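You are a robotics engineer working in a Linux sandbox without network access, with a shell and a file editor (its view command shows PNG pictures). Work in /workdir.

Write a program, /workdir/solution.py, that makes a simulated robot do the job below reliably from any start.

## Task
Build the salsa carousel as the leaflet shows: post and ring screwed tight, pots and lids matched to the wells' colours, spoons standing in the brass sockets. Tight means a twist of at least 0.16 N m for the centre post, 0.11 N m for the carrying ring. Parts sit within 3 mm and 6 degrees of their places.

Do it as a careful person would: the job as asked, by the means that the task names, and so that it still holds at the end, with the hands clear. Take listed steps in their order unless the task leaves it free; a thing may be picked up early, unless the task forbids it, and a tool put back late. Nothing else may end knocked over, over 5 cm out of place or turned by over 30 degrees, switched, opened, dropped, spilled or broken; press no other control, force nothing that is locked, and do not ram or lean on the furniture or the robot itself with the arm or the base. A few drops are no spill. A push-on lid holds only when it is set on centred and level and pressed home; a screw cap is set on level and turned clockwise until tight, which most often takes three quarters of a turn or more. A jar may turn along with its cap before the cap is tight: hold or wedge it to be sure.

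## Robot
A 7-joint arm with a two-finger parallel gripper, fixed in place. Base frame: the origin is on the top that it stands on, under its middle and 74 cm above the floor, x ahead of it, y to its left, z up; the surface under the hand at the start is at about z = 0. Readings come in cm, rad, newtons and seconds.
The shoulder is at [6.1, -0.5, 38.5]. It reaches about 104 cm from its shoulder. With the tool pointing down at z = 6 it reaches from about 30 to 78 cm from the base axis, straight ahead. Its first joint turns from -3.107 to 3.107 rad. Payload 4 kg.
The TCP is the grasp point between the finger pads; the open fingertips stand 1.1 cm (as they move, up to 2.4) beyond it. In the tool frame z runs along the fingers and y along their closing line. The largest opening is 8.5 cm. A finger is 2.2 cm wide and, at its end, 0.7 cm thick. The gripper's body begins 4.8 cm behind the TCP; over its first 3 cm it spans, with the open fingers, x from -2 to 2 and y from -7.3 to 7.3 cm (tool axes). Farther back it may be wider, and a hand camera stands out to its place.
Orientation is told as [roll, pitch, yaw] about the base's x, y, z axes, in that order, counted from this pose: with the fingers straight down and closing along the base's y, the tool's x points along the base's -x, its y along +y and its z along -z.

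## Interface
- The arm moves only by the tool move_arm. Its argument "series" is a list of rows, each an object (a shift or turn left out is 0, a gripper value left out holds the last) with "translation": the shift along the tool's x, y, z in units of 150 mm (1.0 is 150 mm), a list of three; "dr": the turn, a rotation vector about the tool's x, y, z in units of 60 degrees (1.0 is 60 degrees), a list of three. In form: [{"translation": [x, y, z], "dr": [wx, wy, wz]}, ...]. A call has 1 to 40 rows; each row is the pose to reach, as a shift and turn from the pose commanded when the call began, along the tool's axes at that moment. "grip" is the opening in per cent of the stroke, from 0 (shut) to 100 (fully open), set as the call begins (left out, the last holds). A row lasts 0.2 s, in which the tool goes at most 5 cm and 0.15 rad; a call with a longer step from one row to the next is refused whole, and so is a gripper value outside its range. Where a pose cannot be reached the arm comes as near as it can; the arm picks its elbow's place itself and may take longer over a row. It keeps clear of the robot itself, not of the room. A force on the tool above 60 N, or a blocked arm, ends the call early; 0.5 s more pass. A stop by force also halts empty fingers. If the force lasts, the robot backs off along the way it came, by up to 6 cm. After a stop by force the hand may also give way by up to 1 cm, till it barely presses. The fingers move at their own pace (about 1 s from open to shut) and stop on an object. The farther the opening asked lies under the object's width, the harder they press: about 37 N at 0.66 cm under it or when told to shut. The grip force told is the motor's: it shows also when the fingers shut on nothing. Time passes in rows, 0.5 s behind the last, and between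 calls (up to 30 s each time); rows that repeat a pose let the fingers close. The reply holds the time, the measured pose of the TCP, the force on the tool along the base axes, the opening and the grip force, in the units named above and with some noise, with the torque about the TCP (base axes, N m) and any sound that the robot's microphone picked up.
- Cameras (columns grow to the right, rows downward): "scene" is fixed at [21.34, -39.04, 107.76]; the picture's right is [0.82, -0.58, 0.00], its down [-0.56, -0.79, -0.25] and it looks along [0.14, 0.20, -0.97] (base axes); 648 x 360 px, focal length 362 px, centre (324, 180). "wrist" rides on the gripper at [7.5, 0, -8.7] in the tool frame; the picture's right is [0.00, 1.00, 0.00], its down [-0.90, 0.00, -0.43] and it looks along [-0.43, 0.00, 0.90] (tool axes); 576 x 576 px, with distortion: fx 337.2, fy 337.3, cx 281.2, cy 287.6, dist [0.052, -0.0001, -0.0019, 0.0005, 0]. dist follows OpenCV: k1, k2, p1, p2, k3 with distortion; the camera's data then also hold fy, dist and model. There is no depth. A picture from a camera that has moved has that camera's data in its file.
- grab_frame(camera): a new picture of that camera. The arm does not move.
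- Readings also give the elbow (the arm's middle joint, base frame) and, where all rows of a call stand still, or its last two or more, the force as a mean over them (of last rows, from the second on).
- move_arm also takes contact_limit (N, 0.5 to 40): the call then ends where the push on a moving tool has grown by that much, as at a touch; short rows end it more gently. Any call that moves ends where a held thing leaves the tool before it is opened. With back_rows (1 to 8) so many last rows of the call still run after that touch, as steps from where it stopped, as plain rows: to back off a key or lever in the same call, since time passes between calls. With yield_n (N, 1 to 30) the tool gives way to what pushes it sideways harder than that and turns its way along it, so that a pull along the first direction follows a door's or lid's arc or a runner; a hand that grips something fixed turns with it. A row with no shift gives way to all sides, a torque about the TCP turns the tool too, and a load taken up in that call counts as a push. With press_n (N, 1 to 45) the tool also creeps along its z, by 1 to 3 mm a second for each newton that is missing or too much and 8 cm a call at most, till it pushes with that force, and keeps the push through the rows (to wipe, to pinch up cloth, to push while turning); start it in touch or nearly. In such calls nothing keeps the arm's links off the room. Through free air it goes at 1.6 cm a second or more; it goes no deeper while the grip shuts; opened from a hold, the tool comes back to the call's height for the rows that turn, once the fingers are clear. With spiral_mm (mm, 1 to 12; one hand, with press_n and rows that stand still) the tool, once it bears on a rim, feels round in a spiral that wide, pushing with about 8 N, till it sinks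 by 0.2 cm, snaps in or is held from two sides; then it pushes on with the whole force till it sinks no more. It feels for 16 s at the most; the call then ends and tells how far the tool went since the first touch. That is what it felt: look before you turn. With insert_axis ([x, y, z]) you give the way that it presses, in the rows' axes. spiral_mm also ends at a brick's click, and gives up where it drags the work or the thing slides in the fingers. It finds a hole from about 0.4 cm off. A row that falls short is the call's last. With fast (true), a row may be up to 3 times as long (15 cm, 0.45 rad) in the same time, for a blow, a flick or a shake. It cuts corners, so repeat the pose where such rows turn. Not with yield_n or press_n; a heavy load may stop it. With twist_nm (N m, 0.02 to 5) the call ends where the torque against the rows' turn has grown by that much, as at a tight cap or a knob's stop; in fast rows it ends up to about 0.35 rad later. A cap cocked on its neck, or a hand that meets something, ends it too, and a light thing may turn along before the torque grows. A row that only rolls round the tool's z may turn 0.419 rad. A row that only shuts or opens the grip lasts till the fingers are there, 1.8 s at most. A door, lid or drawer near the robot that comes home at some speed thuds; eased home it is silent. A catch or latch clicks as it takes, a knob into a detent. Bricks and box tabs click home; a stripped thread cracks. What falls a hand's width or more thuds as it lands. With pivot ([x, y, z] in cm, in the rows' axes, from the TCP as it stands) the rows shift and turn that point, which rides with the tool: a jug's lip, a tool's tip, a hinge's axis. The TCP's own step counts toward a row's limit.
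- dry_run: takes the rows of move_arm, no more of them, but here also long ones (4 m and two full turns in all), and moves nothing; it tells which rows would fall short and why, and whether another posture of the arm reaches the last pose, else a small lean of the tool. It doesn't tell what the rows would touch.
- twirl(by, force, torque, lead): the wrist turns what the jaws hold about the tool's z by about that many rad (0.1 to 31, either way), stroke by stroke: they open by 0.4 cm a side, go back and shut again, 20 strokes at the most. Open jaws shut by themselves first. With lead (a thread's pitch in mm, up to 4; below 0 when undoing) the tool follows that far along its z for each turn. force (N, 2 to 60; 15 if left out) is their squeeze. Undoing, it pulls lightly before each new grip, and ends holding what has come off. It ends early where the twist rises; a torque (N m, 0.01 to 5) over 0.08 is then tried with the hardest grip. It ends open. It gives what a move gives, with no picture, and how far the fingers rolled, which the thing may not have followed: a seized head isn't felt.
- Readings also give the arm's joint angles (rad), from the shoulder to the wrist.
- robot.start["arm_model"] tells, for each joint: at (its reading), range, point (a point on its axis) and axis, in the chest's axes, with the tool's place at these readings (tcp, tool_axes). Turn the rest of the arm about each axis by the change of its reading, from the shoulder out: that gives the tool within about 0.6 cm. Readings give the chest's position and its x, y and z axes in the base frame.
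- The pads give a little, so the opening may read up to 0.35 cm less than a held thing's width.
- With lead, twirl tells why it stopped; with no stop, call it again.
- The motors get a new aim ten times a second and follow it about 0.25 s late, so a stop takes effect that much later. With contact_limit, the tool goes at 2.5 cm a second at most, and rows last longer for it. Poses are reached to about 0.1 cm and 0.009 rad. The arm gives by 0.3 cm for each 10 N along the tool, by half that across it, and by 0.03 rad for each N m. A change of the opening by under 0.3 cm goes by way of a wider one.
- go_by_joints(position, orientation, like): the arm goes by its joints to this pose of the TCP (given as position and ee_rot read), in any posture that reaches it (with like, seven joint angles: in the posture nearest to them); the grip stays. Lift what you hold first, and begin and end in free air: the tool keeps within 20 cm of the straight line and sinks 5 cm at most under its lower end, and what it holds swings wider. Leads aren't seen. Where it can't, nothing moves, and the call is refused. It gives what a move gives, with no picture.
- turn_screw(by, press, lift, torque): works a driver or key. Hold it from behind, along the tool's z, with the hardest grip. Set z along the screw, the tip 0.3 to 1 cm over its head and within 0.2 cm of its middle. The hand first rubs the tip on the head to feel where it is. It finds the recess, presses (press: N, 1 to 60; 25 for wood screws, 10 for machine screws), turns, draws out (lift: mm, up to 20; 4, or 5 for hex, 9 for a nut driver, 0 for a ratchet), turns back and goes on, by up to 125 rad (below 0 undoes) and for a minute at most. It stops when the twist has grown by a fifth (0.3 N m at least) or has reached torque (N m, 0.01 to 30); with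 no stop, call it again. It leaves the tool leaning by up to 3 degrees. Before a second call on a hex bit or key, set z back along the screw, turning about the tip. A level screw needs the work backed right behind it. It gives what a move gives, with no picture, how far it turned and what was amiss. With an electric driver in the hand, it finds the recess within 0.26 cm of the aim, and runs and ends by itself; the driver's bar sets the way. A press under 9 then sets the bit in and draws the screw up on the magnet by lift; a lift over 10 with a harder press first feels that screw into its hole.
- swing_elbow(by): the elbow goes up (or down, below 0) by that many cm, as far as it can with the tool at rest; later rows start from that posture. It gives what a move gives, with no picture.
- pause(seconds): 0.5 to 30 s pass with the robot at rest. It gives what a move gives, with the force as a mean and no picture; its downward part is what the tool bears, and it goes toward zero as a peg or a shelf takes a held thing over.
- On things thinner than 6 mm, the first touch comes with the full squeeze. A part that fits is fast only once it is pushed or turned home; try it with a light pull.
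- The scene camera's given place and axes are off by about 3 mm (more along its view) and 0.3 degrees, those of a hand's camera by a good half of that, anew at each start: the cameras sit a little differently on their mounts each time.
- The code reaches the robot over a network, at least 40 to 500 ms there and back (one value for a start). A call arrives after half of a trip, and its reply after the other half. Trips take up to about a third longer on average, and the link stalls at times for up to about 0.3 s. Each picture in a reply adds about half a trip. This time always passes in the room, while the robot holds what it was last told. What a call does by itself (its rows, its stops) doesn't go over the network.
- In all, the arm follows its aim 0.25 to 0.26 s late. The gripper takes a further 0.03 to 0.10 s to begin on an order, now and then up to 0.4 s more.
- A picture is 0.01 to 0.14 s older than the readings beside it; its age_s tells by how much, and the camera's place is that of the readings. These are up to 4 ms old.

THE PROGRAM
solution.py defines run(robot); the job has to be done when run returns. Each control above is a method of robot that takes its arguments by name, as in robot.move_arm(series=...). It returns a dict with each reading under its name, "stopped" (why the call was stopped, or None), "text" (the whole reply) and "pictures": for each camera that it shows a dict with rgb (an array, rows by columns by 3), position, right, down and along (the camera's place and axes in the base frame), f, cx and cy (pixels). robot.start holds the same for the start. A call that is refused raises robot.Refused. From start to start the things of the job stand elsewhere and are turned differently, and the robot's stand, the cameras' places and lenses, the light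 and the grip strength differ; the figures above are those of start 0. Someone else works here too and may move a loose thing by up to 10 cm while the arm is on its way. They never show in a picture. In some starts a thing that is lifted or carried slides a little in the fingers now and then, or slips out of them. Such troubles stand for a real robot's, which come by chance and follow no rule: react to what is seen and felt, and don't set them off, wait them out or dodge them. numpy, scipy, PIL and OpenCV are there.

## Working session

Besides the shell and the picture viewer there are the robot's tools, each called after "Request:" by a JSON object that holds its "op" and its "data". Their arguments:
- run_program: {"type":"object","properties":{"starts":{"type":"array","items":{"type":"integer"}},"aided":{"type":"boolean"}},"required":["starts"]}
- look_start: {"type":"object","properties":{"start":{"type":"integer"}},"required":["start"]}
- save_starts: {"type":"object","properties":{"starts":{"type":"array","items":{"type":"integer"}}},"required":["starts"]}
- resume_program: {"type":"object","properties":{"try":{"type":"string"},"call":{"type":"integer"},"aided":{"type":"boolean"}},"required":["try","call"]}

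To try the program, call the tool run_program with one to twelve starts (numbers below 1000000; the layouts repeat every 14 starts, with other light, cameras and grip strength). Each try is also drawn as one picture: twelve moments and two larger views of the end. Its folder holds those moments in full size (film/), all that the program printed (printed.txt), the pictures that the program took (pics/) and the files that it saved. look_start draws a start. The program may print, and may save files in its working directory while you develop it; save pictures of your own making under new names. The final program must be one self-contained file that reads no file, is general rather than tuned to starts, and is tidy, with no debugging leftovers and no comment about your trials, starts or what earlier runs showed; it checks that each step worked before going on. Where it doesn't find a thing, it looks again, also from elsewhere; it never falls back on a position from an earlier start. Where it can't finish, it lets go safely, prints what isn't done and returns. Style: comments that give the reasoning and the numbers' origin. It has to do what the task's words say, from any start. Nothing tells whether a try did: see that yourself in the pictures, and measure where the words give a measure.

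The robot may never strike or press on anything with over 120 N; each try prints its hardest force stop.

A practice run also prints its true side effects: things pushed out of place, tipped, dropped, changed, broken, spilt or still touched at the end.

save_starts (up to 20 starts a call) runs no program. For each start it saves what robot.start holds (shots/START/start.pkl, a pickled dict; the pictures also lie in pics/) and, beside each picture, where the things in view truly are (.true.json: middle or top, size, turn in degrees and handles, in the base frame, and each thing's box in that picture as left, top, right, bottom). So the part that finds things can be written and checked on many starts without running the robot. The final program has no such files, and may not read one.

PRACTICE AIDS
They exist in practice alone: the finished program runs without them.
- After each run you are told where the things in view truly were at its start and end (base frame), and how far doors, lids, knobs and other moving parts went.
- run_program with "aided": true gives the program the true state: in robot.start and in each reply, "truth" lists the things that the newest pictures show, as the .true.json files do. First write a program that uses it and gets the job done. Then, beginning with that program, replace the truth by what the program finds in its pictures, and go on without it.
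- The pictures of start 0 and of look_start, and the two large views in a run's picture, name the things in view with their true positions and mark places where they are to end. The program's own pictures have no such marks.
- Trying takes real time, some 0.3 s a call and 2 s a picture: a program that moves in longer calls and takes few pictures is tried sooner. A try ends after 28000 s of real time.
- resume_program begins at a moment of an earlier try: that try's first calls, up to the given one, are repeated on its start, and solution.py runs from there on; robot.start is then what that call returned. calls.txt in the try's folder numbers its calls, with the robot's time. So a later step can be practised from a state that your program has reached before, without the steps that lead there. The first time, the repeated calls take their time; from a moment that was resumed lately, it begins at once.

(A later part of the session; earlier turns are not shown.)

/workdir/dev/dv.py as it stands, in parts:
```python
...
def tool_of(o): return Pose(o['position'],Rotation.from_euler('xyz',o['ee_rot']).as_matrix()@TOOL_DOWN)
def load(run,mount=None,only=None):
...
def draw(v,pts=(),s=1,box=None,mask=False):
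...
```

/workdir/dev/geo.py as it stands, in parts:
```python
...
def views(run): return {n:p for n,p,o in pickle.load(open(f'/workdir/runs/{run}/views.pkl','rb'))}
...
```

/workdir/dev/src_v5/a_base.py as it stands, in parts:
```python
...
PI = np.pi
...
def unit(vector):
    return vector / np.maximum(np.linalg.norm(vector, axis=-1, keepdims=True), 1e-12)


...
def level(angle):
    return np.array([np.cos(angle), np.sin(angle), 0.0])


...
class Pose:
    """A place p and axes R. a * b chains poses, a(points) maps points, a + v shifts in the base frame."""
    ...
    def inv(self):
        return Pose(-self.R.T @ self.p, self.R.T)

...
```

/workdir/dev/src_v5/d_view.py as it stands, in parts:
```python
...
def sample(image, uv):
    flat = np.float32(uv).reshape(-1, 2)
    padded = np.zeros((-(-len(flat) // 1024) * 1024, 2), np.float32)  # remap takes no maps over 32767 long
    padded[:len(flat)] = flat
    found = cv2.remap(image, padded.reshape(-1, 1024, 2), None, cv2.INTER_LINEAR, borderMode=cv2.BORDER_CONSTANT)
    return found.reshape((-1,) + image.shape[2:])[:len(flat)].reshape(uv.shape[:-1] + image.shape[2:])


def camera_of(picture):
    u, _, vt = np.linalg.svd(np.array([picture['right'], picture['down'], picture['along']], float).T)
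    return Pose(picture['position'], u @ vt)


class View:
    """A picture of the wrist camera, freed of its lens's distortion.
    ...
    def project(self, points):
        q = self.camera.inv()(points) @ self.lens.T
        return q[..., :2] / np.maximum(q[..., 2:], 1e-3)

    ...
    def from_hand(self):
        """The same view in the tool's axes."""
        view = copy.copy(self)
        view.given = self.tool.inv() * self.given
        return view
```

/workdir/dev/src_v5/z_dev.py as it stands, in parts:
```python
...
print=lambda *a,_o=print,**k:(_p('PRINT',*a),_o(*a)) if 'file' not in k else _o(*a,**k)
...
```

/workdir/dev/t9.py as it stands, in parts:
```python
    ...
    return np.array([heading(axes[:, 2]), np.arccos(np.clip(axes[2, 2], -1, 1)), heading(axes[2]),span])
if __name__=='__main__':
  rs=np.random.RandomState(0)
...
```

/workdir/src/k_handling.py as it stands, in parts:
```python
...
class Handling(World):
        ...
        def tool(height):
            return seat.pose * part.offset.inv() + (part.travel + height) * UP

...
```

View /workdir/runs/032_start85/pics/000_scene.png

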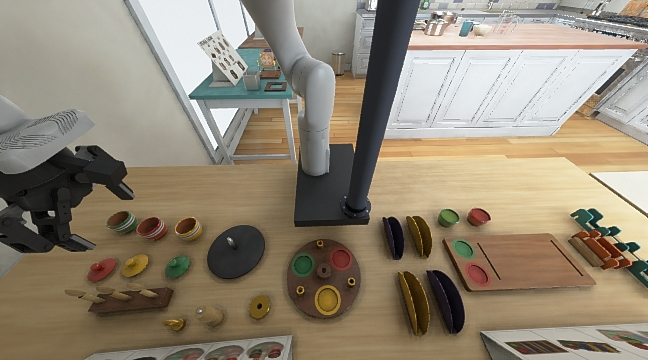

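```bash
cd /workdir; cat > /tmp/a.py <<'E'
import glob,json,numpy as np,re,pickle,collections
G=collections.defaultdict(list)
for f in glob.glob('/workdir/shots/*/start.pkl'):
    s=int(f.split('/')[-2]); o=pickle.load(open(f,'rb')); p=o['position']; G[s%14].append((np.arctan2(p[1],p[0]-6),np.hypot(p[1],p[0]-6),p[2],*o['ee_rot'],o['gripper_width']))
for k in sorted(G): a=np.array(G[k]); print(k,len(a),a.min(0).round(2),a.max(0).round(2))
E
python /tmp/a.py; ls runs/032_start85/film
```

```text
0 10 [-1.17 45.23 25.59  0.   -0.   -0.    8.49] [ 0.28 52.67 34.69  0.    0.    0.    8.54]
1 10 [ 0.04 39.41 27.3   0.   -0.    0.    8.51] [ 1.43 56.77 36.31  0.    0.    0.    8.54]
2 11 [-0.38 40.39 27.04  0.   -0.    0.    8.5 ] [ 1.33 53.68 36.25  0.    0.    0.    8.54]
3 11 [-0.27 41.86 27.    0.   -0.    0.    8.49] [ 1.21 52.26 36.3   0.    0.    0.    8.53]
4 11 [-0.23 40.13 27.39  0.   -0.    0.    8.51] [ 1.23 52.21 36.32  0.    0.    0.    8.56]
5 12 [ 0.34 40.   25.71  0.    0.    0.    8.5 ] [ 1.26 51.06 35.31  0.    0.    0.    8.53]
6 12 [-0.32 38.32 26.68  0.   -0.    0.    8.5 ] [ 0.96 50.38 36.29  0.    0.    0.    8.54]
7 11 [-0.23 38.38 25.58  0.    0.    0.    8.5 ] [ 1.3  51.76 34.86  0.    0.    0.    8.54]
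8 11 [-0.21 37.01 26.53  0.   -0.    0.    8.5 ] [ 1.36 51.34 34.6   0.    0.    0.    8.54]
9 11 [-0.3  37.64 25.94  0.    0.    0.    8.48] [ 0.89 52.02 36.31  0.    0.    0.    8.56]
10 11 [-0.26 38.42 26.79  0.   -0.    0.    8.5 ] [ 1.12 52.18 36.32  0.    0.    0.    8.55]
11 11 [-0.29 44.68 25.67  0.   -0.    0.    8.51] [ 1.33 52.61 35.99  0.    0.    0.    8.55]
12 11 [-3.000e-02  3.751e+01  2.707e+01  0.000e+00 -0.000e+00  0.000e+00
  8.500e+00] [ 1.26 52.23 36.08  0.    0.    0.    8.55]
13 11 [-0.26 41.56 26.05  0.    0.    0.    8.49] [ 1.44 50.82 35.99  0.    0.    0.    8.55]
00_0s.png
01_7s.png
02_14s.png
03_14s.png
04_25s.png
05_31s.png
06_39s.png
07_47s.png
08_55s.png
09_55s.png
10_65s.png
11_67s.png
```

View /workdir/runs/032_start85/film.png

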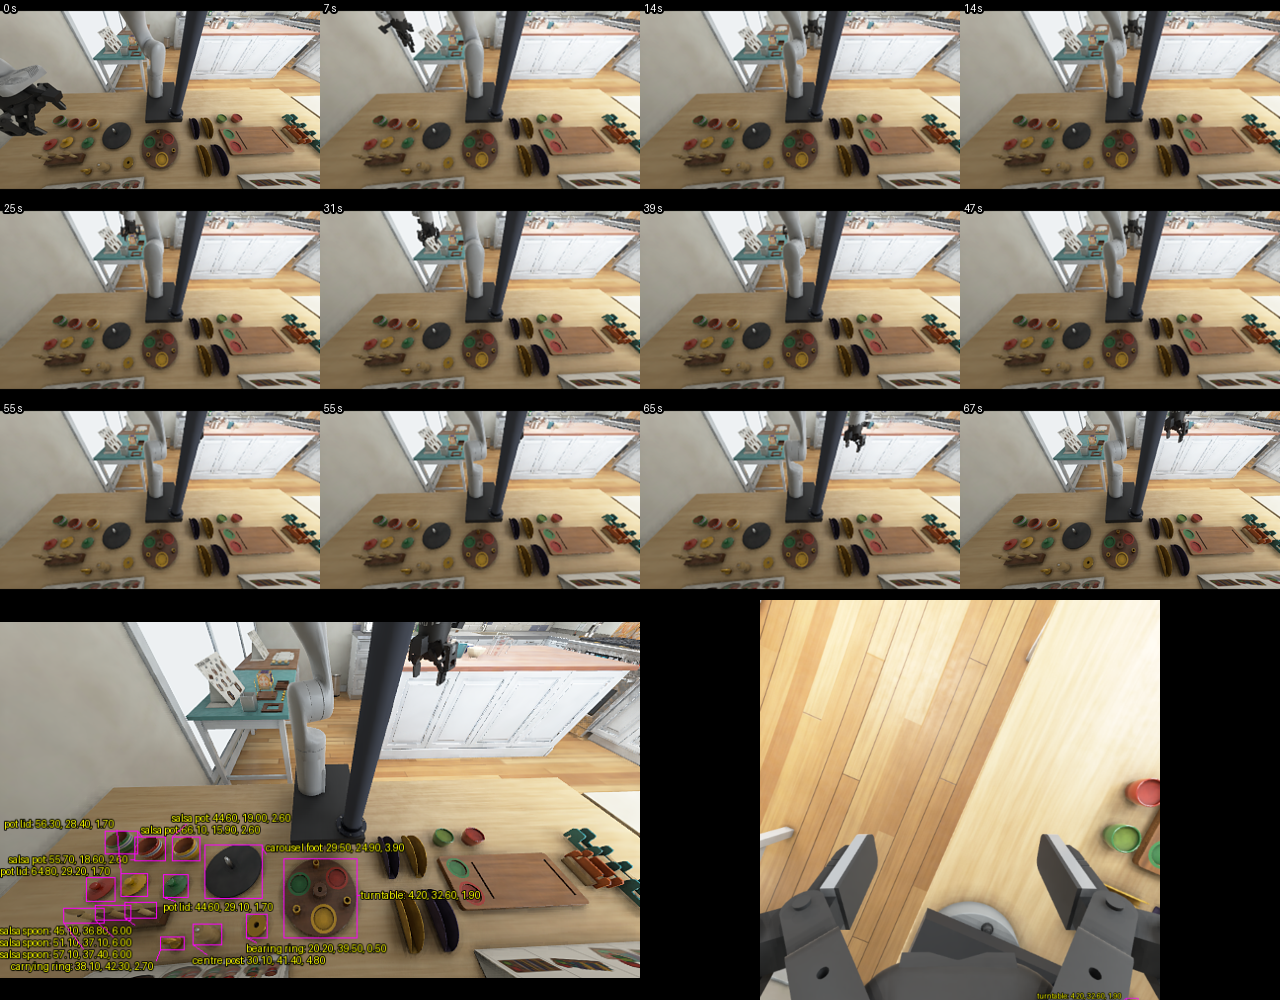

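```bash
cd /workdir; sed -n 555,628p runs/032_start57/log.txt | sed -E 's/ j \[[^]]*\]//; s/STOP row.*/STOP/; s/\{.contact_limit.: /CL/' | cut -c1-170; tail -3 runs/032_start57/log.txt | cut -c1-200; tail -3 runs/032_start96/log.txt | cut -c1-200; ls runs/032_start57 runs/032_start96
```

```text
  c 409 look
  confirm spoon 2  0.80/186 0.88/65 0.58/71 (10 fits)  [50.97,37.11,0.6] err [-0.03,0.01,0.0] yaw -0.1 tilt 0.0/0  
  c 410 move_ 2  [51.83,37.27,14.91] [0.0,-0.25,-3.09] F [0.5,-0.1,-0.7] T 0.02 w 2.59 t 647.2  
  c 411 move_ 2 CL4} [50.95,37.11,11.42] [0.0,-0.25,-3.09] F [0.3,0.2,0.5] T 0.01 w 2.59 t 649.2  
  c 412 look
  confirm spoon 2  0.86/175 0.86/83 0.72/73 (10 fits)  [51.03,37.11,0.6] err [0.03,0.01,0.0] yaw -0.5 tilt 0.0/0  
  c 413 move_ 1  [50.99,37.08,11.49] [-0.0,-0.25,-3.1] F [0.2,0.3,-0.4] T 0.02 w 2.59 t 650.5  
  c 414 move_ 1 {'grip': 0.0} [50.99,37.08,11.47] [-0.0,-0.25,-3.1] F [-0.1,0.2,-0.0] T -0.01 w 0.8 t 651.7  
LIFT spoon 2
  c 415 move_ 4  [51.06,37.06,14.72] [-0.0,-0.25,-3.1] F [-0.7,-0.6,-0.3] T 0.01 w 0.8 t 653.1  
SET_IN spoon 2
  c 416 move_ 1  [51.08,37.13,16.91] [-0.0,-0.25,-3.1] F [-0.2,0.9,-0.1] T 0.0 w 0.8 t 654.1  
  c 417 move_ 16  [25.91,18.38,20.8] [0.0,-0.25,2.62] F [0.0,-0.1,-0.8] T 0.0 w 0.8 t 658.0  
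  c 418 look
  measure_held spoon 2 False 0.88/70  [25.9,18.4,10.01] err [-0.07,0.01,0.11] yaw 0.3 tilt 0.3/0 hand [2.65,-0.08,10.49][-0.242,-0.0,-0.97] 
  confirm turntable  0.91/430  [29.58,24.87,2.8] err [-0.02,-0.03,0.03] yaw 0.0 tilt 0.0/0  
  c 419 move_ 2 CL5} [25.89,18.36,17.99] [0.0,-0.25,2.61] F [0.8,0.2,-0.3] T 0.0 w 0.8 t 660.0  
  c 420 move_ 1  [25.67,18.56,18.02] [0.0,-0.25,2.61] F [0.2,-0.2,0.4] T 0.0 w 0.8 t 660.9  
  c 421 move_ 1  [25.61,18.63,18.03] [0.0,-0.25,2.61] F [0.2,0.8,-0.4] T -0.02 w 0.8 t 661.7  
  c 422 move_ 10 CL5} [25.63,18.57,17.41] [-0.01,-0.24,2.62] F [-0.5,-0.1,3.8] T -0.05 w 0.8 t 663.2 STOP
  c 423 move_ 1  [25.57,18.53,17.92] [-0.0,-0.24,2.62] F [0.4,-0.2,0.2] T -0.02 w 0.8 t 664.0  
  c 424 move_ 1  [25.64,18.76,17.91] [-0.0,-0.24,2.62] F [-0.5,0.1,0.1] T 0.01 w 0.8 t 664.9  
  c 425 move_ 1  [25.64,18.75,17.92] [-0.0,-0.24,2.62] F [0.0,0.2,1.1] T 0.03 w 0.8 t 665.7  
  c 426 move_ 10 CL5} [25.68,18.72,17.42] [-0.01,-0.25,2.62] F [-0.7,0.4,3.7] T 0.01 w 0.8 t 667.3 STOP
  c 427 move_ 1  [25.7,18.7,17.89] [0.0,-0.25,2.62] F [-0.3,-0.9,-0.3] T -0.01 w 0.8 t 668.2  
  c 428 move_ 1  [25.46,18.77,17.87] [0.0,-0.25,2.62] F [0.8,0.2,0.6] T 0.01 w 0.8 t 669.1  
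  c 429 move_ 1  [25.52,18.77,17.99] [0.0,-0.25,2.62] F [0.7,-0.2,-0.6] T 0.04 w 0.8 t 670.0  
  c 430 move_ 10 CL5} [25.46,18.74,17.44] [0.0,-0.25,2.62] F [-0.3,0.4,1.4] T -0.01 w 0.8 t 671.5 STOP
  c 431 move_ 1  [25.58,18.74,17.95] [0.0,-0.25,2.62] F [0.4,0.2,0.2] T 0.01 w 0.8 t 672.3  
  c 432 move_ 1  [25.38,18.57,17.93] [0.0,-0.25,2.62] F [1.2,0.6,0.0] T -0.03 w 0.8 t 673.2  
  c 433 move_ 1  [25.39,18.56,17.93] [0.0,-0.25,2.62] F [-0.4,-0.5,0.1] T -0.02 w 0.8 t 674.0  
  c 434 move_ 10 CL5} [25.45,18.51,17.32] [0.0,-0.24,2.61] F [-1.0,-0.5,4.2] T -0.01 w 0.8 t 675.6 STOP
  c 435 move_ 1  [25.33,18.55,17.91] [-0.0,-0.24,2.61] F [-0.2,-0.4,0.3] T -0.04 w 0.8 t 676.5  
  c 436 move_ 1  [25.5,18.37,17.88] [0.0,-0.24,2.61] F [1.1,-0.6,0.3] T 0.02 w 0.8 t 677.3  
  c 437 move_ 1  [25.48,18.38,17.88] [0.0,-0.24,2.61] F [-1.0,0.2,0.6] T 0.03 w 0.8 t 678.1  
  c 438 move_ 10 CL5} [25.55,18.39,17.33] [-0.0,-0.24,2.61] F [-0.3,-0.1,3.2] T 0.02 w 0.8 t 679.7 STOP
  c 439 move_ 1  [25.43,18.39,17.83] [-0.0,-0.24,2.62] F [0.5,0.1,0.0] T 0.01 w 0.8 t 680.5  
  c 440 move_ 1  [25.67,18.39,17.94] [-0.0,-0.24,2.62] F [-0.1,0.7,0.2] T 0.02 w 0.8 t 681.4  
  c 441 move_ 10 CL5} [25.71,18.35,17.31] [-0.0,-0.24,2.62] F [-0.1,0.0,3.0] T 0.0 w 0.8 t 682.9 STOP
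  c 442 move_ 1  [25.71,18.33,17.85] [-0.0,-0.24,2.62] F [0.0,0.3,0.0] T 0.03 w 0.8 t 683.8  
  c 443 move_ 1  [25.8,18.56,17.93] [-0.0,-0.24,2.62] F [0.9,0.6,-0.1] T -0.02 w 0.8 t 684.6  
  c 444 move_ 10 CL5} [25.81,18.5,17.36] [-0.0,-0.24,2.62] F [-0.1,0.0,1.8] T -0.02 w 0.8 t 686.1 STOP
OFFAIM spoon 2 [-0.23,0.15,0.0] False calls 25
  c 445 move_ 4  [25.79,18.52,20.44] [-0.0,-0.24,2.62] F [-0.3,-0.1,0.0] T 0.01 w 0.8 t 687.6  
  c 446 look
  measure_held spoon 2 False 0.80/70 0.83/67  [25.83,18.59,9.69] err [0.02,-0.01,-0.01] yaw 0.2 tilt 0.1/1 hand [2.64,-0.09,10.45][-0.245,-0.0,-0.97] 
  confirm turntable  0.92/426  [29.56,24.93,2.8] err [-0.04,0.03,0.03] yaw -0.5 tilt 0.0/0  
  c 447 move_ 2 CL5} [25.86,18.42,17.97] [-0.0,-0.24,2.62] F [0.8,0.3,0.1] T 0.0 w 0.8 t 689.6  
  c 448 move_ 10 CL5} [25.87,18.43,17.29] [-0.0,-0.24,2.62] F [0.8,-0.4,0.1] T 0.01 w 0.8 t 691.1 STOP
  c 449 move_ 1  [25.87,18.48,17.91] [-0.0,-0.24,2.62] F [0.0,0.8,-0.2] T 0.02 w 0.8 t 692.0  
  c 450 move_ 1  [26.0,18.59,17.89] [-0.0,-0.24,2.63] F [-0.7,0.8,0.0] T 0.05 w 0.8 t 692.8  
  c 451 move_ 10 CL5} [25.94,18.58,17.33] [-0.0,-0.24,2.63] F [0.5,-0.2,3.0] T -0.01 w 0.8 t 694.4 STOP
  c 452 move_ 1  [25.93,18.57,17.77] [0.0,-0.24,2.63] F [-0.3,-0.4,-0.4] T 0.03 w 0.8 t 695.2  
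  c 453 move_ 1  [25.77,18.55,17.92] [-0.0,-0.24,2.63] F [0.4,0.1,1.3] T -0.02 w 0.8 t 696.1  
  c 454 move_ 10 CL5} [25.81,18.58,17.27] [-0.0,-0.24,2.63] F [-0.2,0.0,4.3] T -0.01 w 0.8 t 697.6 STOP
  c 455 move_ 1  [25.82,18.59,17.94] [0.01,-0.25,2.63] F [0.1,0.7,0.9] T 0.01 w 0.8 t 698.6  
  c 456 move_ 1  [25.62,18.42,17.9] [0.01,-0.25,2.63] F [-0.1,-0.2,-0.5] T 0.04 w 0.8 t 699.5  
  c 457 move_ 1  [25.61,18.44,17.9] [-0.0,-0.24,2.63] F [0.1,-0.6,-0.1] T -0.04 w 0.8 t 700.3  
  c 458 move_ 10 CL5} [25.67,18.41,17.3] [-0.0,-0.24,2.63] F [0.9,0.3,3.6] T -0.03 w 0.8 t 701.8 STOP
  c 459 move_ 1  [25.64,18.41,17.88] [-0.0,-0.24,2.63] F [-0.4,0.1,0.6] T 0.0 w 0.8 t 702.7  
  c 460 move_ 1  [25.78,18.22,17.87] [-0.0,-0.24,2.63] F [-0.4,0.2,0.1] T 0.03 w 0.8 t 703.5  
  c 461 move_ 1  [25.76,18.22,17.87] [-0.0,-0.24,2.63] F [0.4,0.0,0.7] T -0.03 w 0.8 t 704.4  
  c 462 move_ 10 CL5} [25.83,18.22,17.22] [0.0,-0.25,2.62] F [0.3,-0.7,3.6] T -0.01 w 0.8 t 706.0 STOP
  c 463 move_ 1  [25.86,18.22,17.8] [0.0,-0.25,2.62] F [0.1,-0.4,-0.1] T 0.0 w 0.8 t 706.8  
  c 464 move_ 1  [26.02,18.23,17.9] [0.0,-0.25,2.62] F [-1.3,0.0,-0.1] T 0.03 w 0.8 t 707.6  
  c 465 move_ 10 CL5} [25.97,18.24,17.15] [0.0,-0.25,2.62] F [-0.2,-0.4,4.2] T -0.01 w 0.8 t 709.3 STOP
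  c 466 move_ 1  [25.98,18.28,17.86] [0.0,-0.25,2.62] F [-0.3,-0.3,0.0] T 0.01 w 0.8 t 710.1  
  c 467 move_ 1  [26.08,18.51,17.85] [0.0,-0.25,2.62] F [0.3,-0.2,0.4] T 0.02 w 0.8 t 711.0  
  c 468 move_ 1  [26.09,18.48,17.96] [0.0,-0.25,2.62] F [0.1,0.7,-0.6] T -0.04 w 0.8 t 711.8  
  c 469 move_ 10 CL5} [26.06,18.45,17.25] [0.0,-0.25,2.62] F [0.9,0.6,1.6] T -0.02 w 0.8 t 713.3 STOP
  c 470 move_ 4  [26.07,18.4,20.46] [0.0,-0.25,2.63] F [-0.8,-0.8,-0.6] T 0.0 w 0.8 t 714.7  
PRINT spoon 2: it does not go into its seat
RECOVER 
PUT_DOWN spoon 2
  c 675 move_ 3  [29.69,24.13,32.87] [0.0,0.0,1.82] F [-0.1,0.0,-0.3] T 0.0 w 2.81 j [0.4,-0.1,1.0,-2.0] t 1103.4  
PRINT The carousel is built.
PRINT calls 675 pics 102 real 994 cpu 143
  c 603 move_ 1  [48.13,27.09,2.57] [0.0,0.8,-0.64] F [0.1,0.0,0.6] T 0.01 w 2.16 j [-0.8,0.2,1.2,2.2] t 1112.6  
  c 604 move_ 1 {'grip': 0.0} [48.13,27.17,2.6] [-0.01,0.8,-0.65] F [0.2,0.0,-0.2] T -0.04 w 1.01 j [-0.8,0.2,1.3,2.1] t 1113.9  
LIFT spoon 1
runs/032_start57:
log.txt
pics
printed.txt
solution.py
views.pkl

runs/032_start96:
log.txt
pics
printed.txt
solution.py
```

```bash
cd /workdir; cat > dev/sl.sh <<'E'
#!/bin/bash
# sl.sh run from to : short log
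sed -n $2,$3p /workdir/runs/$1/log.txt | sed -E 's/ j \[[^]]*\]//; s/STOP row.*/STOP/; s/\{.contact_limit.: /CL/; s/ T \S+//; s/ t [0-9.]+//; s/move_ //' | cut -c1-${4:-170}
E
chmod +x dev/sl.sh; dev/sl.sh 032_start57 628 800 | grep -v -E '^  c [0-9]+ ([0-9]+  \[|look)'
```

```text
PUT_DOWN spoon 2
  measure_held spoon 2 False 0.74/69  [26.1,18.52,9.75] err [0.09,0.03,-0.05] yaw 0.7 tilt 0.1/3 hand [2.63,-0.11,10.42][-0.25,-0.0,-0.968] 
SET_IN spoon 2
  measure_held spoon 2 False 0.79/69  [36.92,25.03,9.68] err [0.02,0.02,-0.02] yaw 0.5 tilt 0.1/3 hand [2.63,-0.12,10.42][-0.251,-0.0,-0.968] 
  confirm turntable  0.90/426  [29.55,24.91,2.8] err [-0.05,0.01,0.03] yaw 0.1 tilt 0.0/0  
  c 474 2 CL5} [37.06,24.78,17.85] [-0.0,-0.25,-3.14] F [-0.7,0.5,-0.7] w 0.8  
  c 476 10 CL5} [37.05,24.8,17.25] [0.0,-0.25,-3.14] F [0.2,-0.6,1.7] w 0.8 STOP
  c 479 10 CL5} [37.12,25.01,17.24] [0.0,-0.25,-3.14] F [-1.0,-1.1,0.8] w 0.8 STOP
  c 482 10 CL5} [36.94,24.96,17.22] [-0.0,-0.25,-3.14] F [0.3,0.1,0.9] w 0.8 STOP
  c 486 10 CL5} [36.89,24.83,17.23] [0.0,-0.26,-3.14] F [-0.6,0.3,1.3] w 0.8 STOP
  c 489 10 CL5} [36.96,24.65,17.21] [0.0,-0.26,-3.14] F [0.0,-0.5,2.2] w 0.8 STOP
  c 492 10 CL5} [37.17,24.67,17.23] [0.0,-0.26,-3.14] F [0.1,-0.1,2.2] w 0.8 STOP
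  c 496 10 CL5} [37.34,24.81,17.2] [0.0,-0.26,3.14] F [0.4,-1.2,3.1] w 0.8 STOP
  measure_held spoon 2 False 0.77/69 0.77/68  [37.07,24.85,9.57] err [0.18,-0.03,-0.13] yaw 0.8 tilt 0.2/5 hand [2.6,-0.09,10.43][-0.251,-0.0,-0.968] 
  confirm turntable  0.91/419  [29.53,24.9,2.8] err [-0.07,-0.0,0.03] yaw -0.5 tilt 0.0/0  
  c 499 2 CL5} [36.97,24.86,17.83] [-0.0,-0.25,-3.13] F [-0.5,0.2,-1.3] w 0.8  
  c 501 10 CL5} [37.1,24.93,17.17] [-0.0,-0.25,-3.13] F [-0.4,-0.7,1.7] w 0.8 STOP
  c 505 10 CL5} [37.16,25.12,17.18] [0.0,-0.26,-3.13] F [-0.7,-0.8,2.8] w 0.8 STOP
  c 508 10 CL5} [36.98,25.08,17.18] [0.0,-0.26,-3.13] F [0.4,-0.3,3.3] w 0.8 STOP
  c 512 10 CL5} [36.89,24.9,17.15] [-0.0,-0.25,-3.13] F [0.2,-0.2,3.0] w 0.8 STOP
  c 515 10 CL5} [36.96,24.7,17.17] [-0.01,-0.25,-3.13] F [0.1,0.1,2.9] w 0.8 STOP
  c 519 10 CL5} [37.19,24.73,17.17] [0.0,-0.26,-3.13] F [0.1,0.3,2.5] w 0.8 STOP
  c 523 10 CL5} [37.32,24.85,17.11] [0.0,-0.26,-3.13] F [0.2,0.2,2.7] w 0.8 STOP
  c 527 12 CL4} [46.93,19.13,10.54] [0.0,-0.26,-0.78] F [0.1,0.6,-0.1] w 0.8 STOP
LET_GO spoon 2
  c 528 1 {'grip': 21.2} [46.94,19.13,10.53] [0.0,-0.26,-0.78] F [0.1,-0.0,-0.1] w 1.78  
LOCATE spoon 2
  search spoon 2  0.90/311 0.90/311 0.83/310 (40 fits) worth 0.90 at [42.37,21.07,0.5] tilt 90    
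  locate spoon 2    [46.71,17.51,0.5] err [-0.06,0.03,0.0] yaw 90.6 tilt 90.0/90  
  confirm turntable  0.92/342  [29.52,24.89,2.8] err [0.02,-0.01,0.03] yaw -0.0 tilt 0.0/0  
TAKE spoon 2
  c 542 1 {'grip': 25.6} [24.51,29.38,21.65] [0.0,0.4,2.41] F [0.0,0.1,0.1] w 2.2  
  confirm spoon 2  0.81/106  [46.79,17.49,0.5] err [0.03,0.04,0.0] yaw 90.4 tilt 90.0/90  
  c 548 2 CL4} [43.24,20.41,2.56] [-0.0,-0.0,2.45] F [0.0,-0.6,-0.3] w 2.17  
  confirm spoon 2  0.74/104  [46.87,17.36,0.5] err [0.11,-0.09,0.0] yaw 90.4 tilt 90.0/90  
  c 551 1 {'grip': 0.0} [43.41,20.23,2.58] [-0.0,-0.0,2.45] F [0.1,0.1,0.0] w 1.0  
LIFT spoon 2
PUT_DOWN spoon 2
  measure_held spoon 2 True 0.57/45 0.76/41  [46.71,17.61,4.29] err [-0.13,0.17,0.84] yaw 48.8 tilt 91.6/103 hand [4.21,-0.05,1.56][-1.0,-0.0,0.031] 
  c 555 pause 0 {'seconds': 1.0} [43.37,20.27,8.31] [-0.0,-0.0,2.45] F [-0.1,0.1,0.1] w 0.0  
PRINT spoon 2: it slipped out of the fingers
RECOVER 
  c 556 1 {'grip': 11.8} [43.37,20.27,8.31] [-0.0,-0.0,2.45] F [0.3,0.0,0.3] w 0.99  
LOCATE spoon 2
  search spoon 2  0.86/325 0.87/327 0.84/333 (40 fits) worth 0.84 at [43.01,19.27,0.5] tilt 90    
  locate spoon 2    [47.95,16.59,0.5] err [-0.0,-0.03,0.0] yaw 89.6 tilt 90.0/90  
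  confirm turntable  0.90/353  [29.52,24.86,2.8] err [0.02,-0.04,0.03] yaw -0.5 tilt 0.0/0  
TAKE spoon 2
  c 570 1 {'grip': 25.6} [35.53,21.87,21.69] [-0.0,0.4,-0.47] F [0.0,0.0,-0.2] w 2.21  
  c 571 swing 0 {'by': 2.8} [35.49,21.86,21.67] [0.0,0.4,-0.47] F [0.3,-0.4,0.1] w 2.21  
  confirm spoon 2  0.81/108  [47.6,16.8,0.5] err [-0.35,0.18,0.0] yaw 89.6 tilt 90.0/90 BIG  
  c 577 2 CL4} [42.31,19.66,2.52] [0.0,0.0,2.64] F [-0.5,-0.2,0.0] w 2.21  
  confirm spoon 2  0.77/101  [47.38,16.93,0.5] err [-0.57,0.3,0.0] yaw 89.7 tilt 90.0/90 BIG  
  c 581 1 {'grip': 0.0} [42.15,19.83,2.56] [0.0,0.0,2.64] F [0.0,0.0,-0.0] w 0.97  
LIFT spoon 2
PUT_DOWN spoon 2
  measure_held spoon 2 True 0.53/55 0.85/53  [47.7,16.66,5.18] err [-0.22,0.13,0.48] yaw 13.8 tilt 96.4/105 hand [6.34,-0.03,0.64][-0.994,0.0,0.107] 
  c 586 12 CL4} [52.84,22.72,4.15] [-0.0,0.0,1.86] F [0.3,0.3,0.1] w 0.95 STOP
LET_GO spoon 2
  c 587 1 {'grip': 22.9} [52.84,22.72,4.15] [-0.0,0.0,1.86] F [-0.1,0.1,0.1] w 1.97  
LOCATE spoon 2
  c 590 swing 0 {'by': 5.8} [52.76,22.77,17.11] [-0.0,0.0,1.86] F [-0.8,-0.2,-0.3] w 1.97  
  search spoon 2  0.91/346 0.91/346 0.81/343 (40 fits) worth 0.91 at [53.74,21.05,0.73] tilt 87    
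  locate spoon 2    [55.66,15.78,0.41] err [0.01,0.04,0.22] yaw 113.4 tilt 86.7/90  
TAKE spoon 2
  c 599 1 {'grip': 25.5} [52.53,18.06,23.98] [0.0,0.0,-0.56] F [0.0,0.0,-0.2] w 2.16  
  c 600 swing 0 {'by': 3.2} [52.53,18.06,23.94] [0.0,0.0,-0.56] F [0.6,0.9,-0.7] w 2.16  
  confirm spoon 2  0.87/99  [55.65,15.95,0.41] err [-0.03,0.2,0.22] yaw 113.8 tilt 86.7/90  
  c 606 2 CL4} [53.52,21.93,2.8] [0.0,0.32,1.92] F [0.3,0.1,0.4] w 2.16  
```

```bash
cd /workdir/dev; cat > /tmp/a.py <<'E'
import sys; sys.path.insert(0,'/workdir/dev')
from dv import *
V=load('032_start57',only=lambda n:n.split('_')[0] in('418','446'))
ims=[]
for v in V.values():
    ims.append(draw(v,s=3,box=(150,190,420,520)))
    print(v.mount, [(t['name'],t['centre'],t.get('yaw'),t.get('tilt')) for t in v.truth if t['name'] in('turntable','salsa spoon','carrying ring')])
cv2.imwrite('z.png',np.hstack(ims))
E
OMP_NUM_THREADS=1 python /tmp/a.py
```

```text
[ 5.80601193e-02  1.11460045e-01 -2.33054004e-01 -1.50841442e-04
 -1.33213535e-03 -1.79101669e-04] [('turntable', [29.6, 24.9, 4.7], -30.0, 0), ('salsa spoon', [25.9, 31.3, 9.6], -150.0, 0), ('salsa spoon', [26.0, 18.4, 15.3], -30.0, 0), ('salsa spoon', [57.1, 37.4, 6.0], 3.0, 0), ('carrying ring', [29.5, 24.9, 17.7], -22.0, 0)]
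[ 5.80601193e-02  1.11460045e-01 -2.33054004e-01 -1.50841442e-04
 -1.33213535e-03 -1.79101669e-04] [('turntable', [29.6, 24.9, 4.7], -29.0, 0), ('salsa spoon', [25.8, 31.2, 9.6], -151.0, 0), ('salsa spoon', [25.8, 18.6, 15.1], -30.0, 1), ('salsa spoon', [57.1, 37.4, 6.0], 3.0, 0), ('carrying ring', [29.5, 24.9, 17.7], -22.0, 0)]
```

View /workdir/dev/z.png

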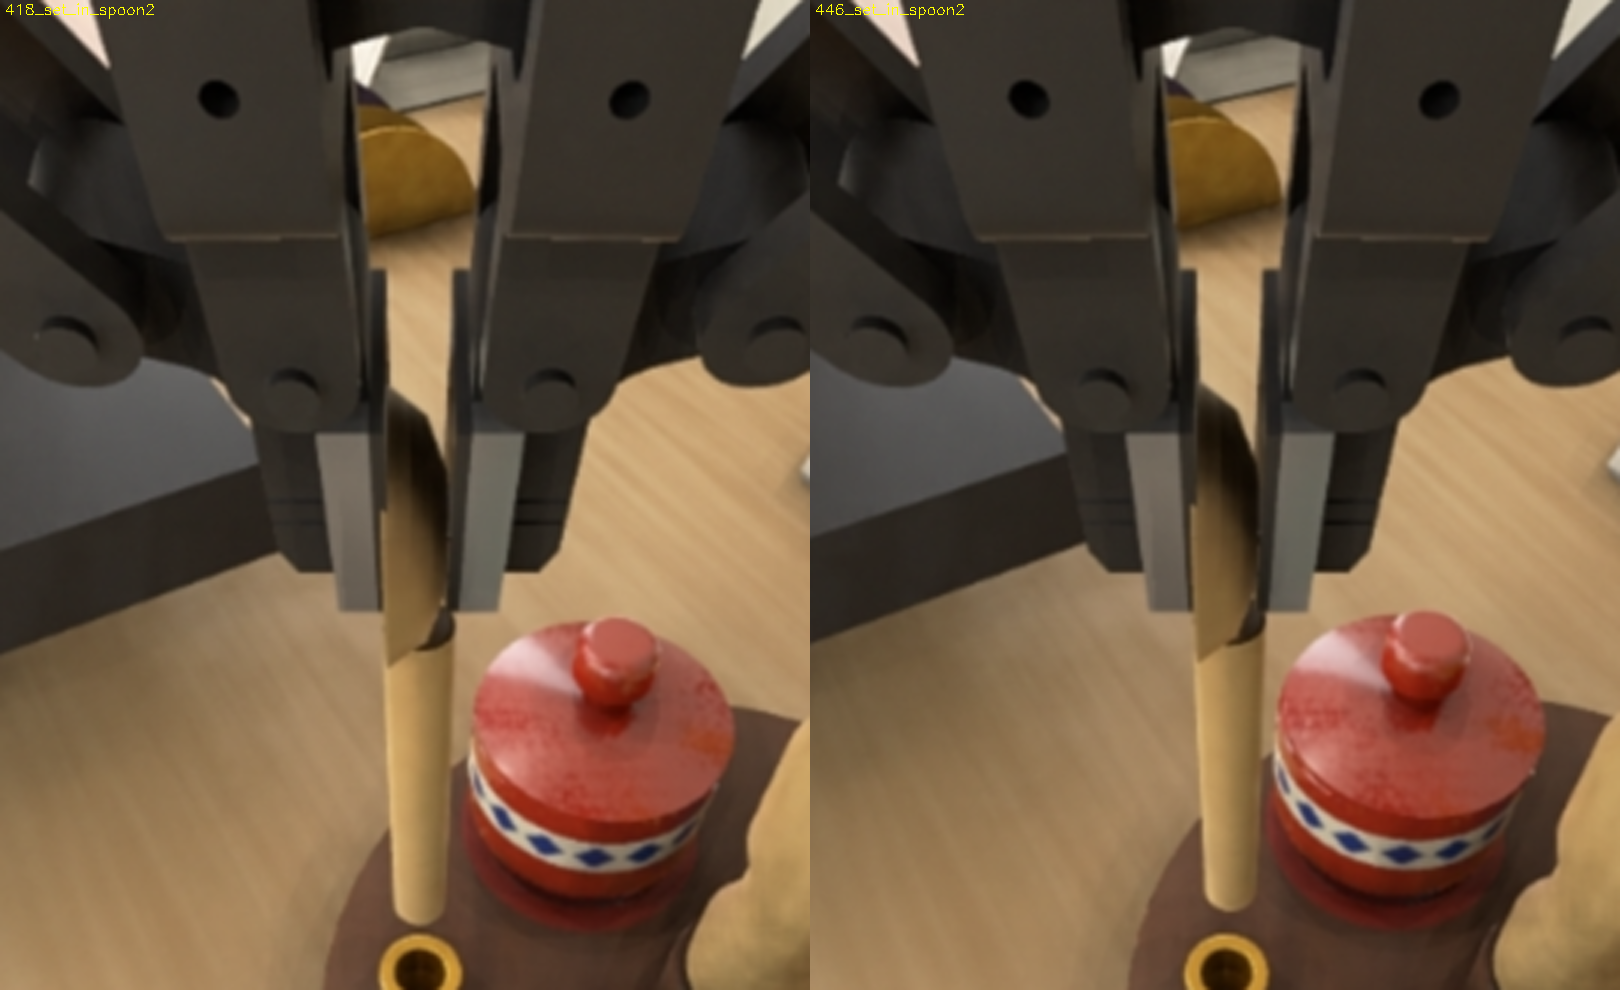

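```bash
cd /workdir; F='^  c [0-9]+ ([0-9]+  \[)'; dev/sl.sh 032_start95 708 756 | grep -v -E "$F"; echo ======; dev/sl.sh 032_start96 548 590 | grep -v -E "$F"; echo =====;  dev/sl.sh 032_start89 445 472 | grep -v -E "$F"
```

```text
  c 540 10 CL5} [36.05,23.27,17.35] [-0.0,-0.01,-1.84] F [-0.7,0.2,3.9] w 0.8 STOP
  c 543 10 CL5} [36.26,23.36,17.34] [0.0,-0.0,-1.84] F [-0.7,-0.6,2.7] w 0.8 STOP
  c 547 10 CL5} [36.37,23.54,17.32] [0.0,-0.0,-1.85] F [0.9,-0.7,2.9] w 0.8 STOP
OFFAIM spoon 3 [-0.22,0.15,0.0] False calls 25
  c 549 look
  measure_held spoon 3 True 0.66/43 0.89/40  [35.85,22.62,9.1] err [-0.19,-0.28,-0.41] yaw -0.1 tilt 2.3/3 BIG hand [-0.71,-0.11,11.15][0.032,-0.0,-0.999] 
  confirm turntable  0.89/435  [29.07,25.23,2.8] err [-0.03,0.03,0.03] yaw -0.3 tilt 0.0/0  
  c 550 1 CL5} [36.41,23.56,18.17] [0.0,0.04,-1.84] F [-0.3,0.1,0.8] w 0.8  
  c 553 10 CL5} [36.55,23.65,17.26] [0.01,0.04,-1.84] F [-0.6,-0.4,1.9] w 0.8 STOP
  c 557 10 CL5} [36.68,23.86,17.26] [-0.0,0.03,-1.84] F [-0.5,0.6,3.4] w 0.8 STOP
  c 561 10 CL5} [36.39,23.77,17.26] [0.0,0.03,-1.84] F [-0.7,-0.2,3.1] w 0.8 STOP
  c 565 10 CL5} [36.19,23.63,17.24] [0.0,0.03,-1.84] F [-1.5,-1.0,3.4] w 0.8 STOP
  c 569 10 CL5} [36.31,23.39,17.28] [0.0,0.04,-1.84] F [0.1,0.7,4.2] w 0.8 STOP
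  c 573 10 CL5} [36.56,23.41,17.2] [0.0,0.04,-1.84] F [-1.0,0.9,4.0] w 0.8 STOP
  c 577 10 CL5} [36.59,23.68,14.77] [0.0,0.03,-1.84] F [-0.5,-0.6,3.4] w 0.8  
PRINT spoon 3: it does not go into its seat
RECOVER 
PUT_DOWN spoon 3
  c 579 look
  measure_held spoon 3 False 0.79/40  [36.36,23.34,9.56] err [-0.14,-0.15,-0.44] yaw -0.4 tilt 0.1/3 hand [-0.71,-0.12,11.17][0.028,-0.0,-1.0] 
SET_IN spoon 3
======
  c 412 2 CL4} [49.83,37.84,11.58] [0.0,-0.25,0.04] F [-0.4,0.1,0.7] w 2.63  
  c 413 look
  confirm spoon 1  0.87/158 0.87/83 0.62/100 (10 fits)  [49.8,37.89,0.6] err [-0.1,-0.01,0.0] yaw 4.5 tilt 0.0/0  
  c 415 1 {'grip': 0.0} [49.83,37.91,11.52] [0.0,-0.25,0.08] F [-0.2,-0.0,0.0] w 0.77  
LIFT spoon 1
SET_IN spoon 1
  c 419 look
  measure_held spoon 1 True 0.64/70 0.84/48 0.42/102 (62 fits)  [22.82,29.85,9.91] err [-0.87,-0.82,0.08] yaw 0.1 tilt 12.4/1 BIG hand [0.33,0.03,11.0][-0.035,-0.0,-0.999
  confirm turntable  0.87/438  [29.82,26.25,2.8] err [0.02,0.05,0.03] yaw -0.1 tilt 0.0/0  
  c 421 look
  measure_held spoon 1 True 0.59/49 0.87/70 0.38/101 (62 fits)  [26.13,33.05,10.15] err [0.04,-0.04,0.17] yaw -0.2 tilt 10.4/11 hand [2.49,0.04,10.44][-0.217,-0.0,-0.976]
  confirm turntable  0.81/422  [29.76,26.18,2.8] err [-0.04,-0.02,0.03] yaw -0.1 tilt 0.0/0  
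  c 424 look
  measure_held spoon 1 True 0.63/70 0.84/38 0.45/99 (62 fits)  [22.79,29.85,9.71] err [-0.68,-0.63,0.04] yaw -0.1 tilt 14.1/1 BIG hand [0.2,0.03,10.86][0.023,-0.0,-1.0] 
  confirm turntable  0.85/439  [29.74,26.21,2.8] err [-0.06,0.01,0.03] yaw -0.1 tilt 0.0/0  
  c 427 look
  measure_held spoon 1 True 0.63/48 0.76/68  [25.73,32.62,10.1] err [0.02,0.05,0.16] yaw -0.2 tilt 7.3/15 hand [1.87,0.03,10.52][-0.104,0.0,-0.995] 
  confirm turntable  0.86/416  [29.77,26.18,2.8] err [-0.03,-0.02,0.03] yaw -0.1 tilt 0.0/0  
  c 429 look
  measure_held spoon 1 True 0.63/69 0.88/43 0.37/97 (62 fits)  [23.23,30.13,10.07] err [-0.69,-0.69,0.41] yaw -0.1 tilt 8.7/8 BIG hand [-0.02,0.03,10.48][0.055,0.0,-0.999
  confirm turntable  0.82/470  [29.75,26.21,2.8] err [-0.05,0.01,0.03] yaw -0.0 tilt 0.0/0  
PRINT spoon 1: it does not go into its seat
RECOVER 
PUT_DOWN spoon 1
  c 430 look
  measure_held spoon 1 False 0.88/44  [23.3,30.2,10.07] err [-0.65,-0.64,0.31] yaw -0.1 tilt 8.3/8 BIG hand [0.08,0.03,10.49][0.049,0.0,-0.999] 
SET_IN spoon 1
  c 433 look
  measure_held spoon 1 False 0.75/45  [36.79,28.18,9.63] err [-1.0,-0.12,0.33] yaw 0.1 tilt 0.1/16 BIG hand [0.02,-0.05,10.43][0.048,0.0,-0.999] 
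  confirm turntable  0.73/262 0.74/262 0.54/231 (37 fits)  [29.74,26.21,2.8] err [-0.06,0.01,0.03] yaw 0.0 tilt 0.0/0  
  c 434 2 CL5} [36.35,27.94,17.51] [-0.0,0.04,-2.88] F [0.1,0.6,0.5] w 0.77  
=====
  c 349 2 CL4} [50.78,6.96,4.47] [0.0,-0.0,-2.88] F [-0.4,-0.2,0.3] w 7.74  
  c 350 look
  confirm red pot  0.80/277  [50.82,6.91,0.0] err [0.02,0.01,0.03] tilt 0.0/0  
  c 353 1 {'grip': 0.0} [50.8,6.94,4.57] [0.0,-0.0,-2.88] F [0.0,-0.1,0.2] w 5.96  
LIFT red pot
SET_IN red pot
  c 359 look
  measure_held red pot False 0.83/188  [16.03,22.08,7.23] err [0.03,-0.03,0.16] tilt 0.0/0 hand [0.03,0.02,4.52][-0.004,-0.0,-1.0] 
  confirm turntable  0.86/345  [22.14,23.79,2.8] err [0.04,-0.01,0.03] yaw -0.0 tilt 0.0/0  
  c 360 2 CL5} [16.23,22.15,9.92] [0.0,-0.0,-0.0] F [1.0,-2.6,0.6] w 5.96 STOP
  c 362 look
  measure_held red pot False 0.83/188 0.83/188  [16.12,22.18,7.28] err [0.01,-0.01,0.11] tilt 0.2/0 hand [0.04,0.02,4.53][-0.005,0.0,-1.0] 
  confirm turntable  0.87/346  [22.15,23.79,2.8] err [0.05,-0.01,0.03] yaw -0.0 tilt 0.0/0  
  c 363 2 CL5} [16.12,22.17,11.61] [-0.0,-0.01,0.0] F [-0.8,0.4,0.6] w 5.96 STOP
PRINT red pot: it does not go into its seat
RECOVER 
PUT_DOWN red pot
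  c 365 look
```

```bash
cd /workdir/dev; ls ../runs/*/views.pkl | sed 's/.*runs.//; s/_.*//' | uniq -c | tr '\n' ' '; cat > t26.py <<'E'
import sys,re; sys.path.insert(0,'/workdir/dev')
from dv import *
# data set: every in-hand measurement of a spoon
D=[]
for f in sorted(glob.glob('/workdir/runs/*/views.pkl')):
    run=f.split('/')[-2]
    if int(run[:3])<12 or not os.path.exists(f.replace('views.pkl','log.txt')): continue
    want={}; last=None
    for l in open(f.replace('views.pkl','log.txt')):
        m=re.match(r'  c (\d+) look',l)
        if m: last=m[1]
        if l.startswith('LIFT'): k=0
        m=re.match(r'  measure_held spoon . (True|False) .* hand (\[.*?\])(\[.*?\])',l)
        if m: want[last]=(m[1],eval(m[2]),eval(m[3]),k); k+=1
    if not want: continue
    try: P=pickle.load(open(f,'rb'))
    except Exception as e: print(run,e); continue
    for n,p,o in P:
        if n.split('_')[0] in want and o.get('truth') and 'mount' in o: D.append((run,n,p,o,want[n.split('_')[0]]))
pickle.dump(D,open('/tmp/held.pkl','wb')); print(len(D))
E
OMP_NUM_THREADS=1 python t26.py
```

```text
      1 002       1 003       1 004       1 006       1 007       1 008       1 009       1 010       1 011       1 012      12 013       1 014       4 015       5 016      12 018       5 019       8 020       4 021      11 029       1 030      11 031      11 032 138
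```

```bash
cd /workdir/dev; cat > held.py <<'E'
import sys,re; sys.path.insert(0,'/workdir/dev')
from dv import *
def cases():
    out=[]
    for run,n,p,o,(slid,hp,hz,k) in pickle.load(open('/tmp/held.pkl','rb')):
        p['rgb']=cv2.imdecode(p['rgb'],1)
        cam=camera_of(p); v=View(p,tool_of(o),o['gripper_width'],o['mount']); v.name=run[1:3]+'_'+run[9:]+':'+n.split('_')[0]; v.tag=n; v.k=k; v.slid=slid; v.width=o['gripper_width']
        T=[t for t in o['truth'] if t['name']=='salsa spoon']
        if not T: continue
        t=min(T,key=lambda t:np.linalg.norm(t['centre']-v.tool(np.array([0,0,3.]))))
        if np.linalg.norm(t['centre']-v.tool.p)>8: continue
        v.t=t; v.truth=o['truth']; v.c=v.tool.inv()(t['centre'])
        z=unit(np.array(hz)); x=v.tool.R.T@level(np.radians(t['yaw'])-PI/2); x=np.array([0,np.sign(x[1]),0.]) if abs(z[2])>0.8 else unit(x-(x@z)*z)
        v.logged=Pose(hp,np.c_[x,np.cross(z,x),z]); out.append(v)
    return out
if __name__=='__main__':
    C=cases(); print(len(C)); S=[]
    for v in C:
        h=v.from_hand(); a,b=h.project(v.logged([[0,0,7.5],[0,0,0]])); d=unit(b-a); n=d[::-1]*(1,-1)
        uv=b+np.arange(-80,45,0.5)[:,None,None]*d+np.arange(-14,14,0.5)[None,:,None]*n
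        s=np.ascontiguousarray(np.uint8(sample(v.soft,uv).clip(0,255))[:,:,::-1]); s[160,:8]=(0,255,0)
        for j,w in enumerate(v.name.split(':')): cv2.putText(s,w,(0,10+10*j),0,0.35,(255,255,255),1)
        S.append(s)
    while len(S)%34: S.append(S[0]*0)
    cv2.imwrite('z.png',np.vstack([np.hstack(S[i:i+34]) for i in range(0,len(S),34)]))
E
OMP_NUM_THREADS=1 python held.py
```

```text
138
```

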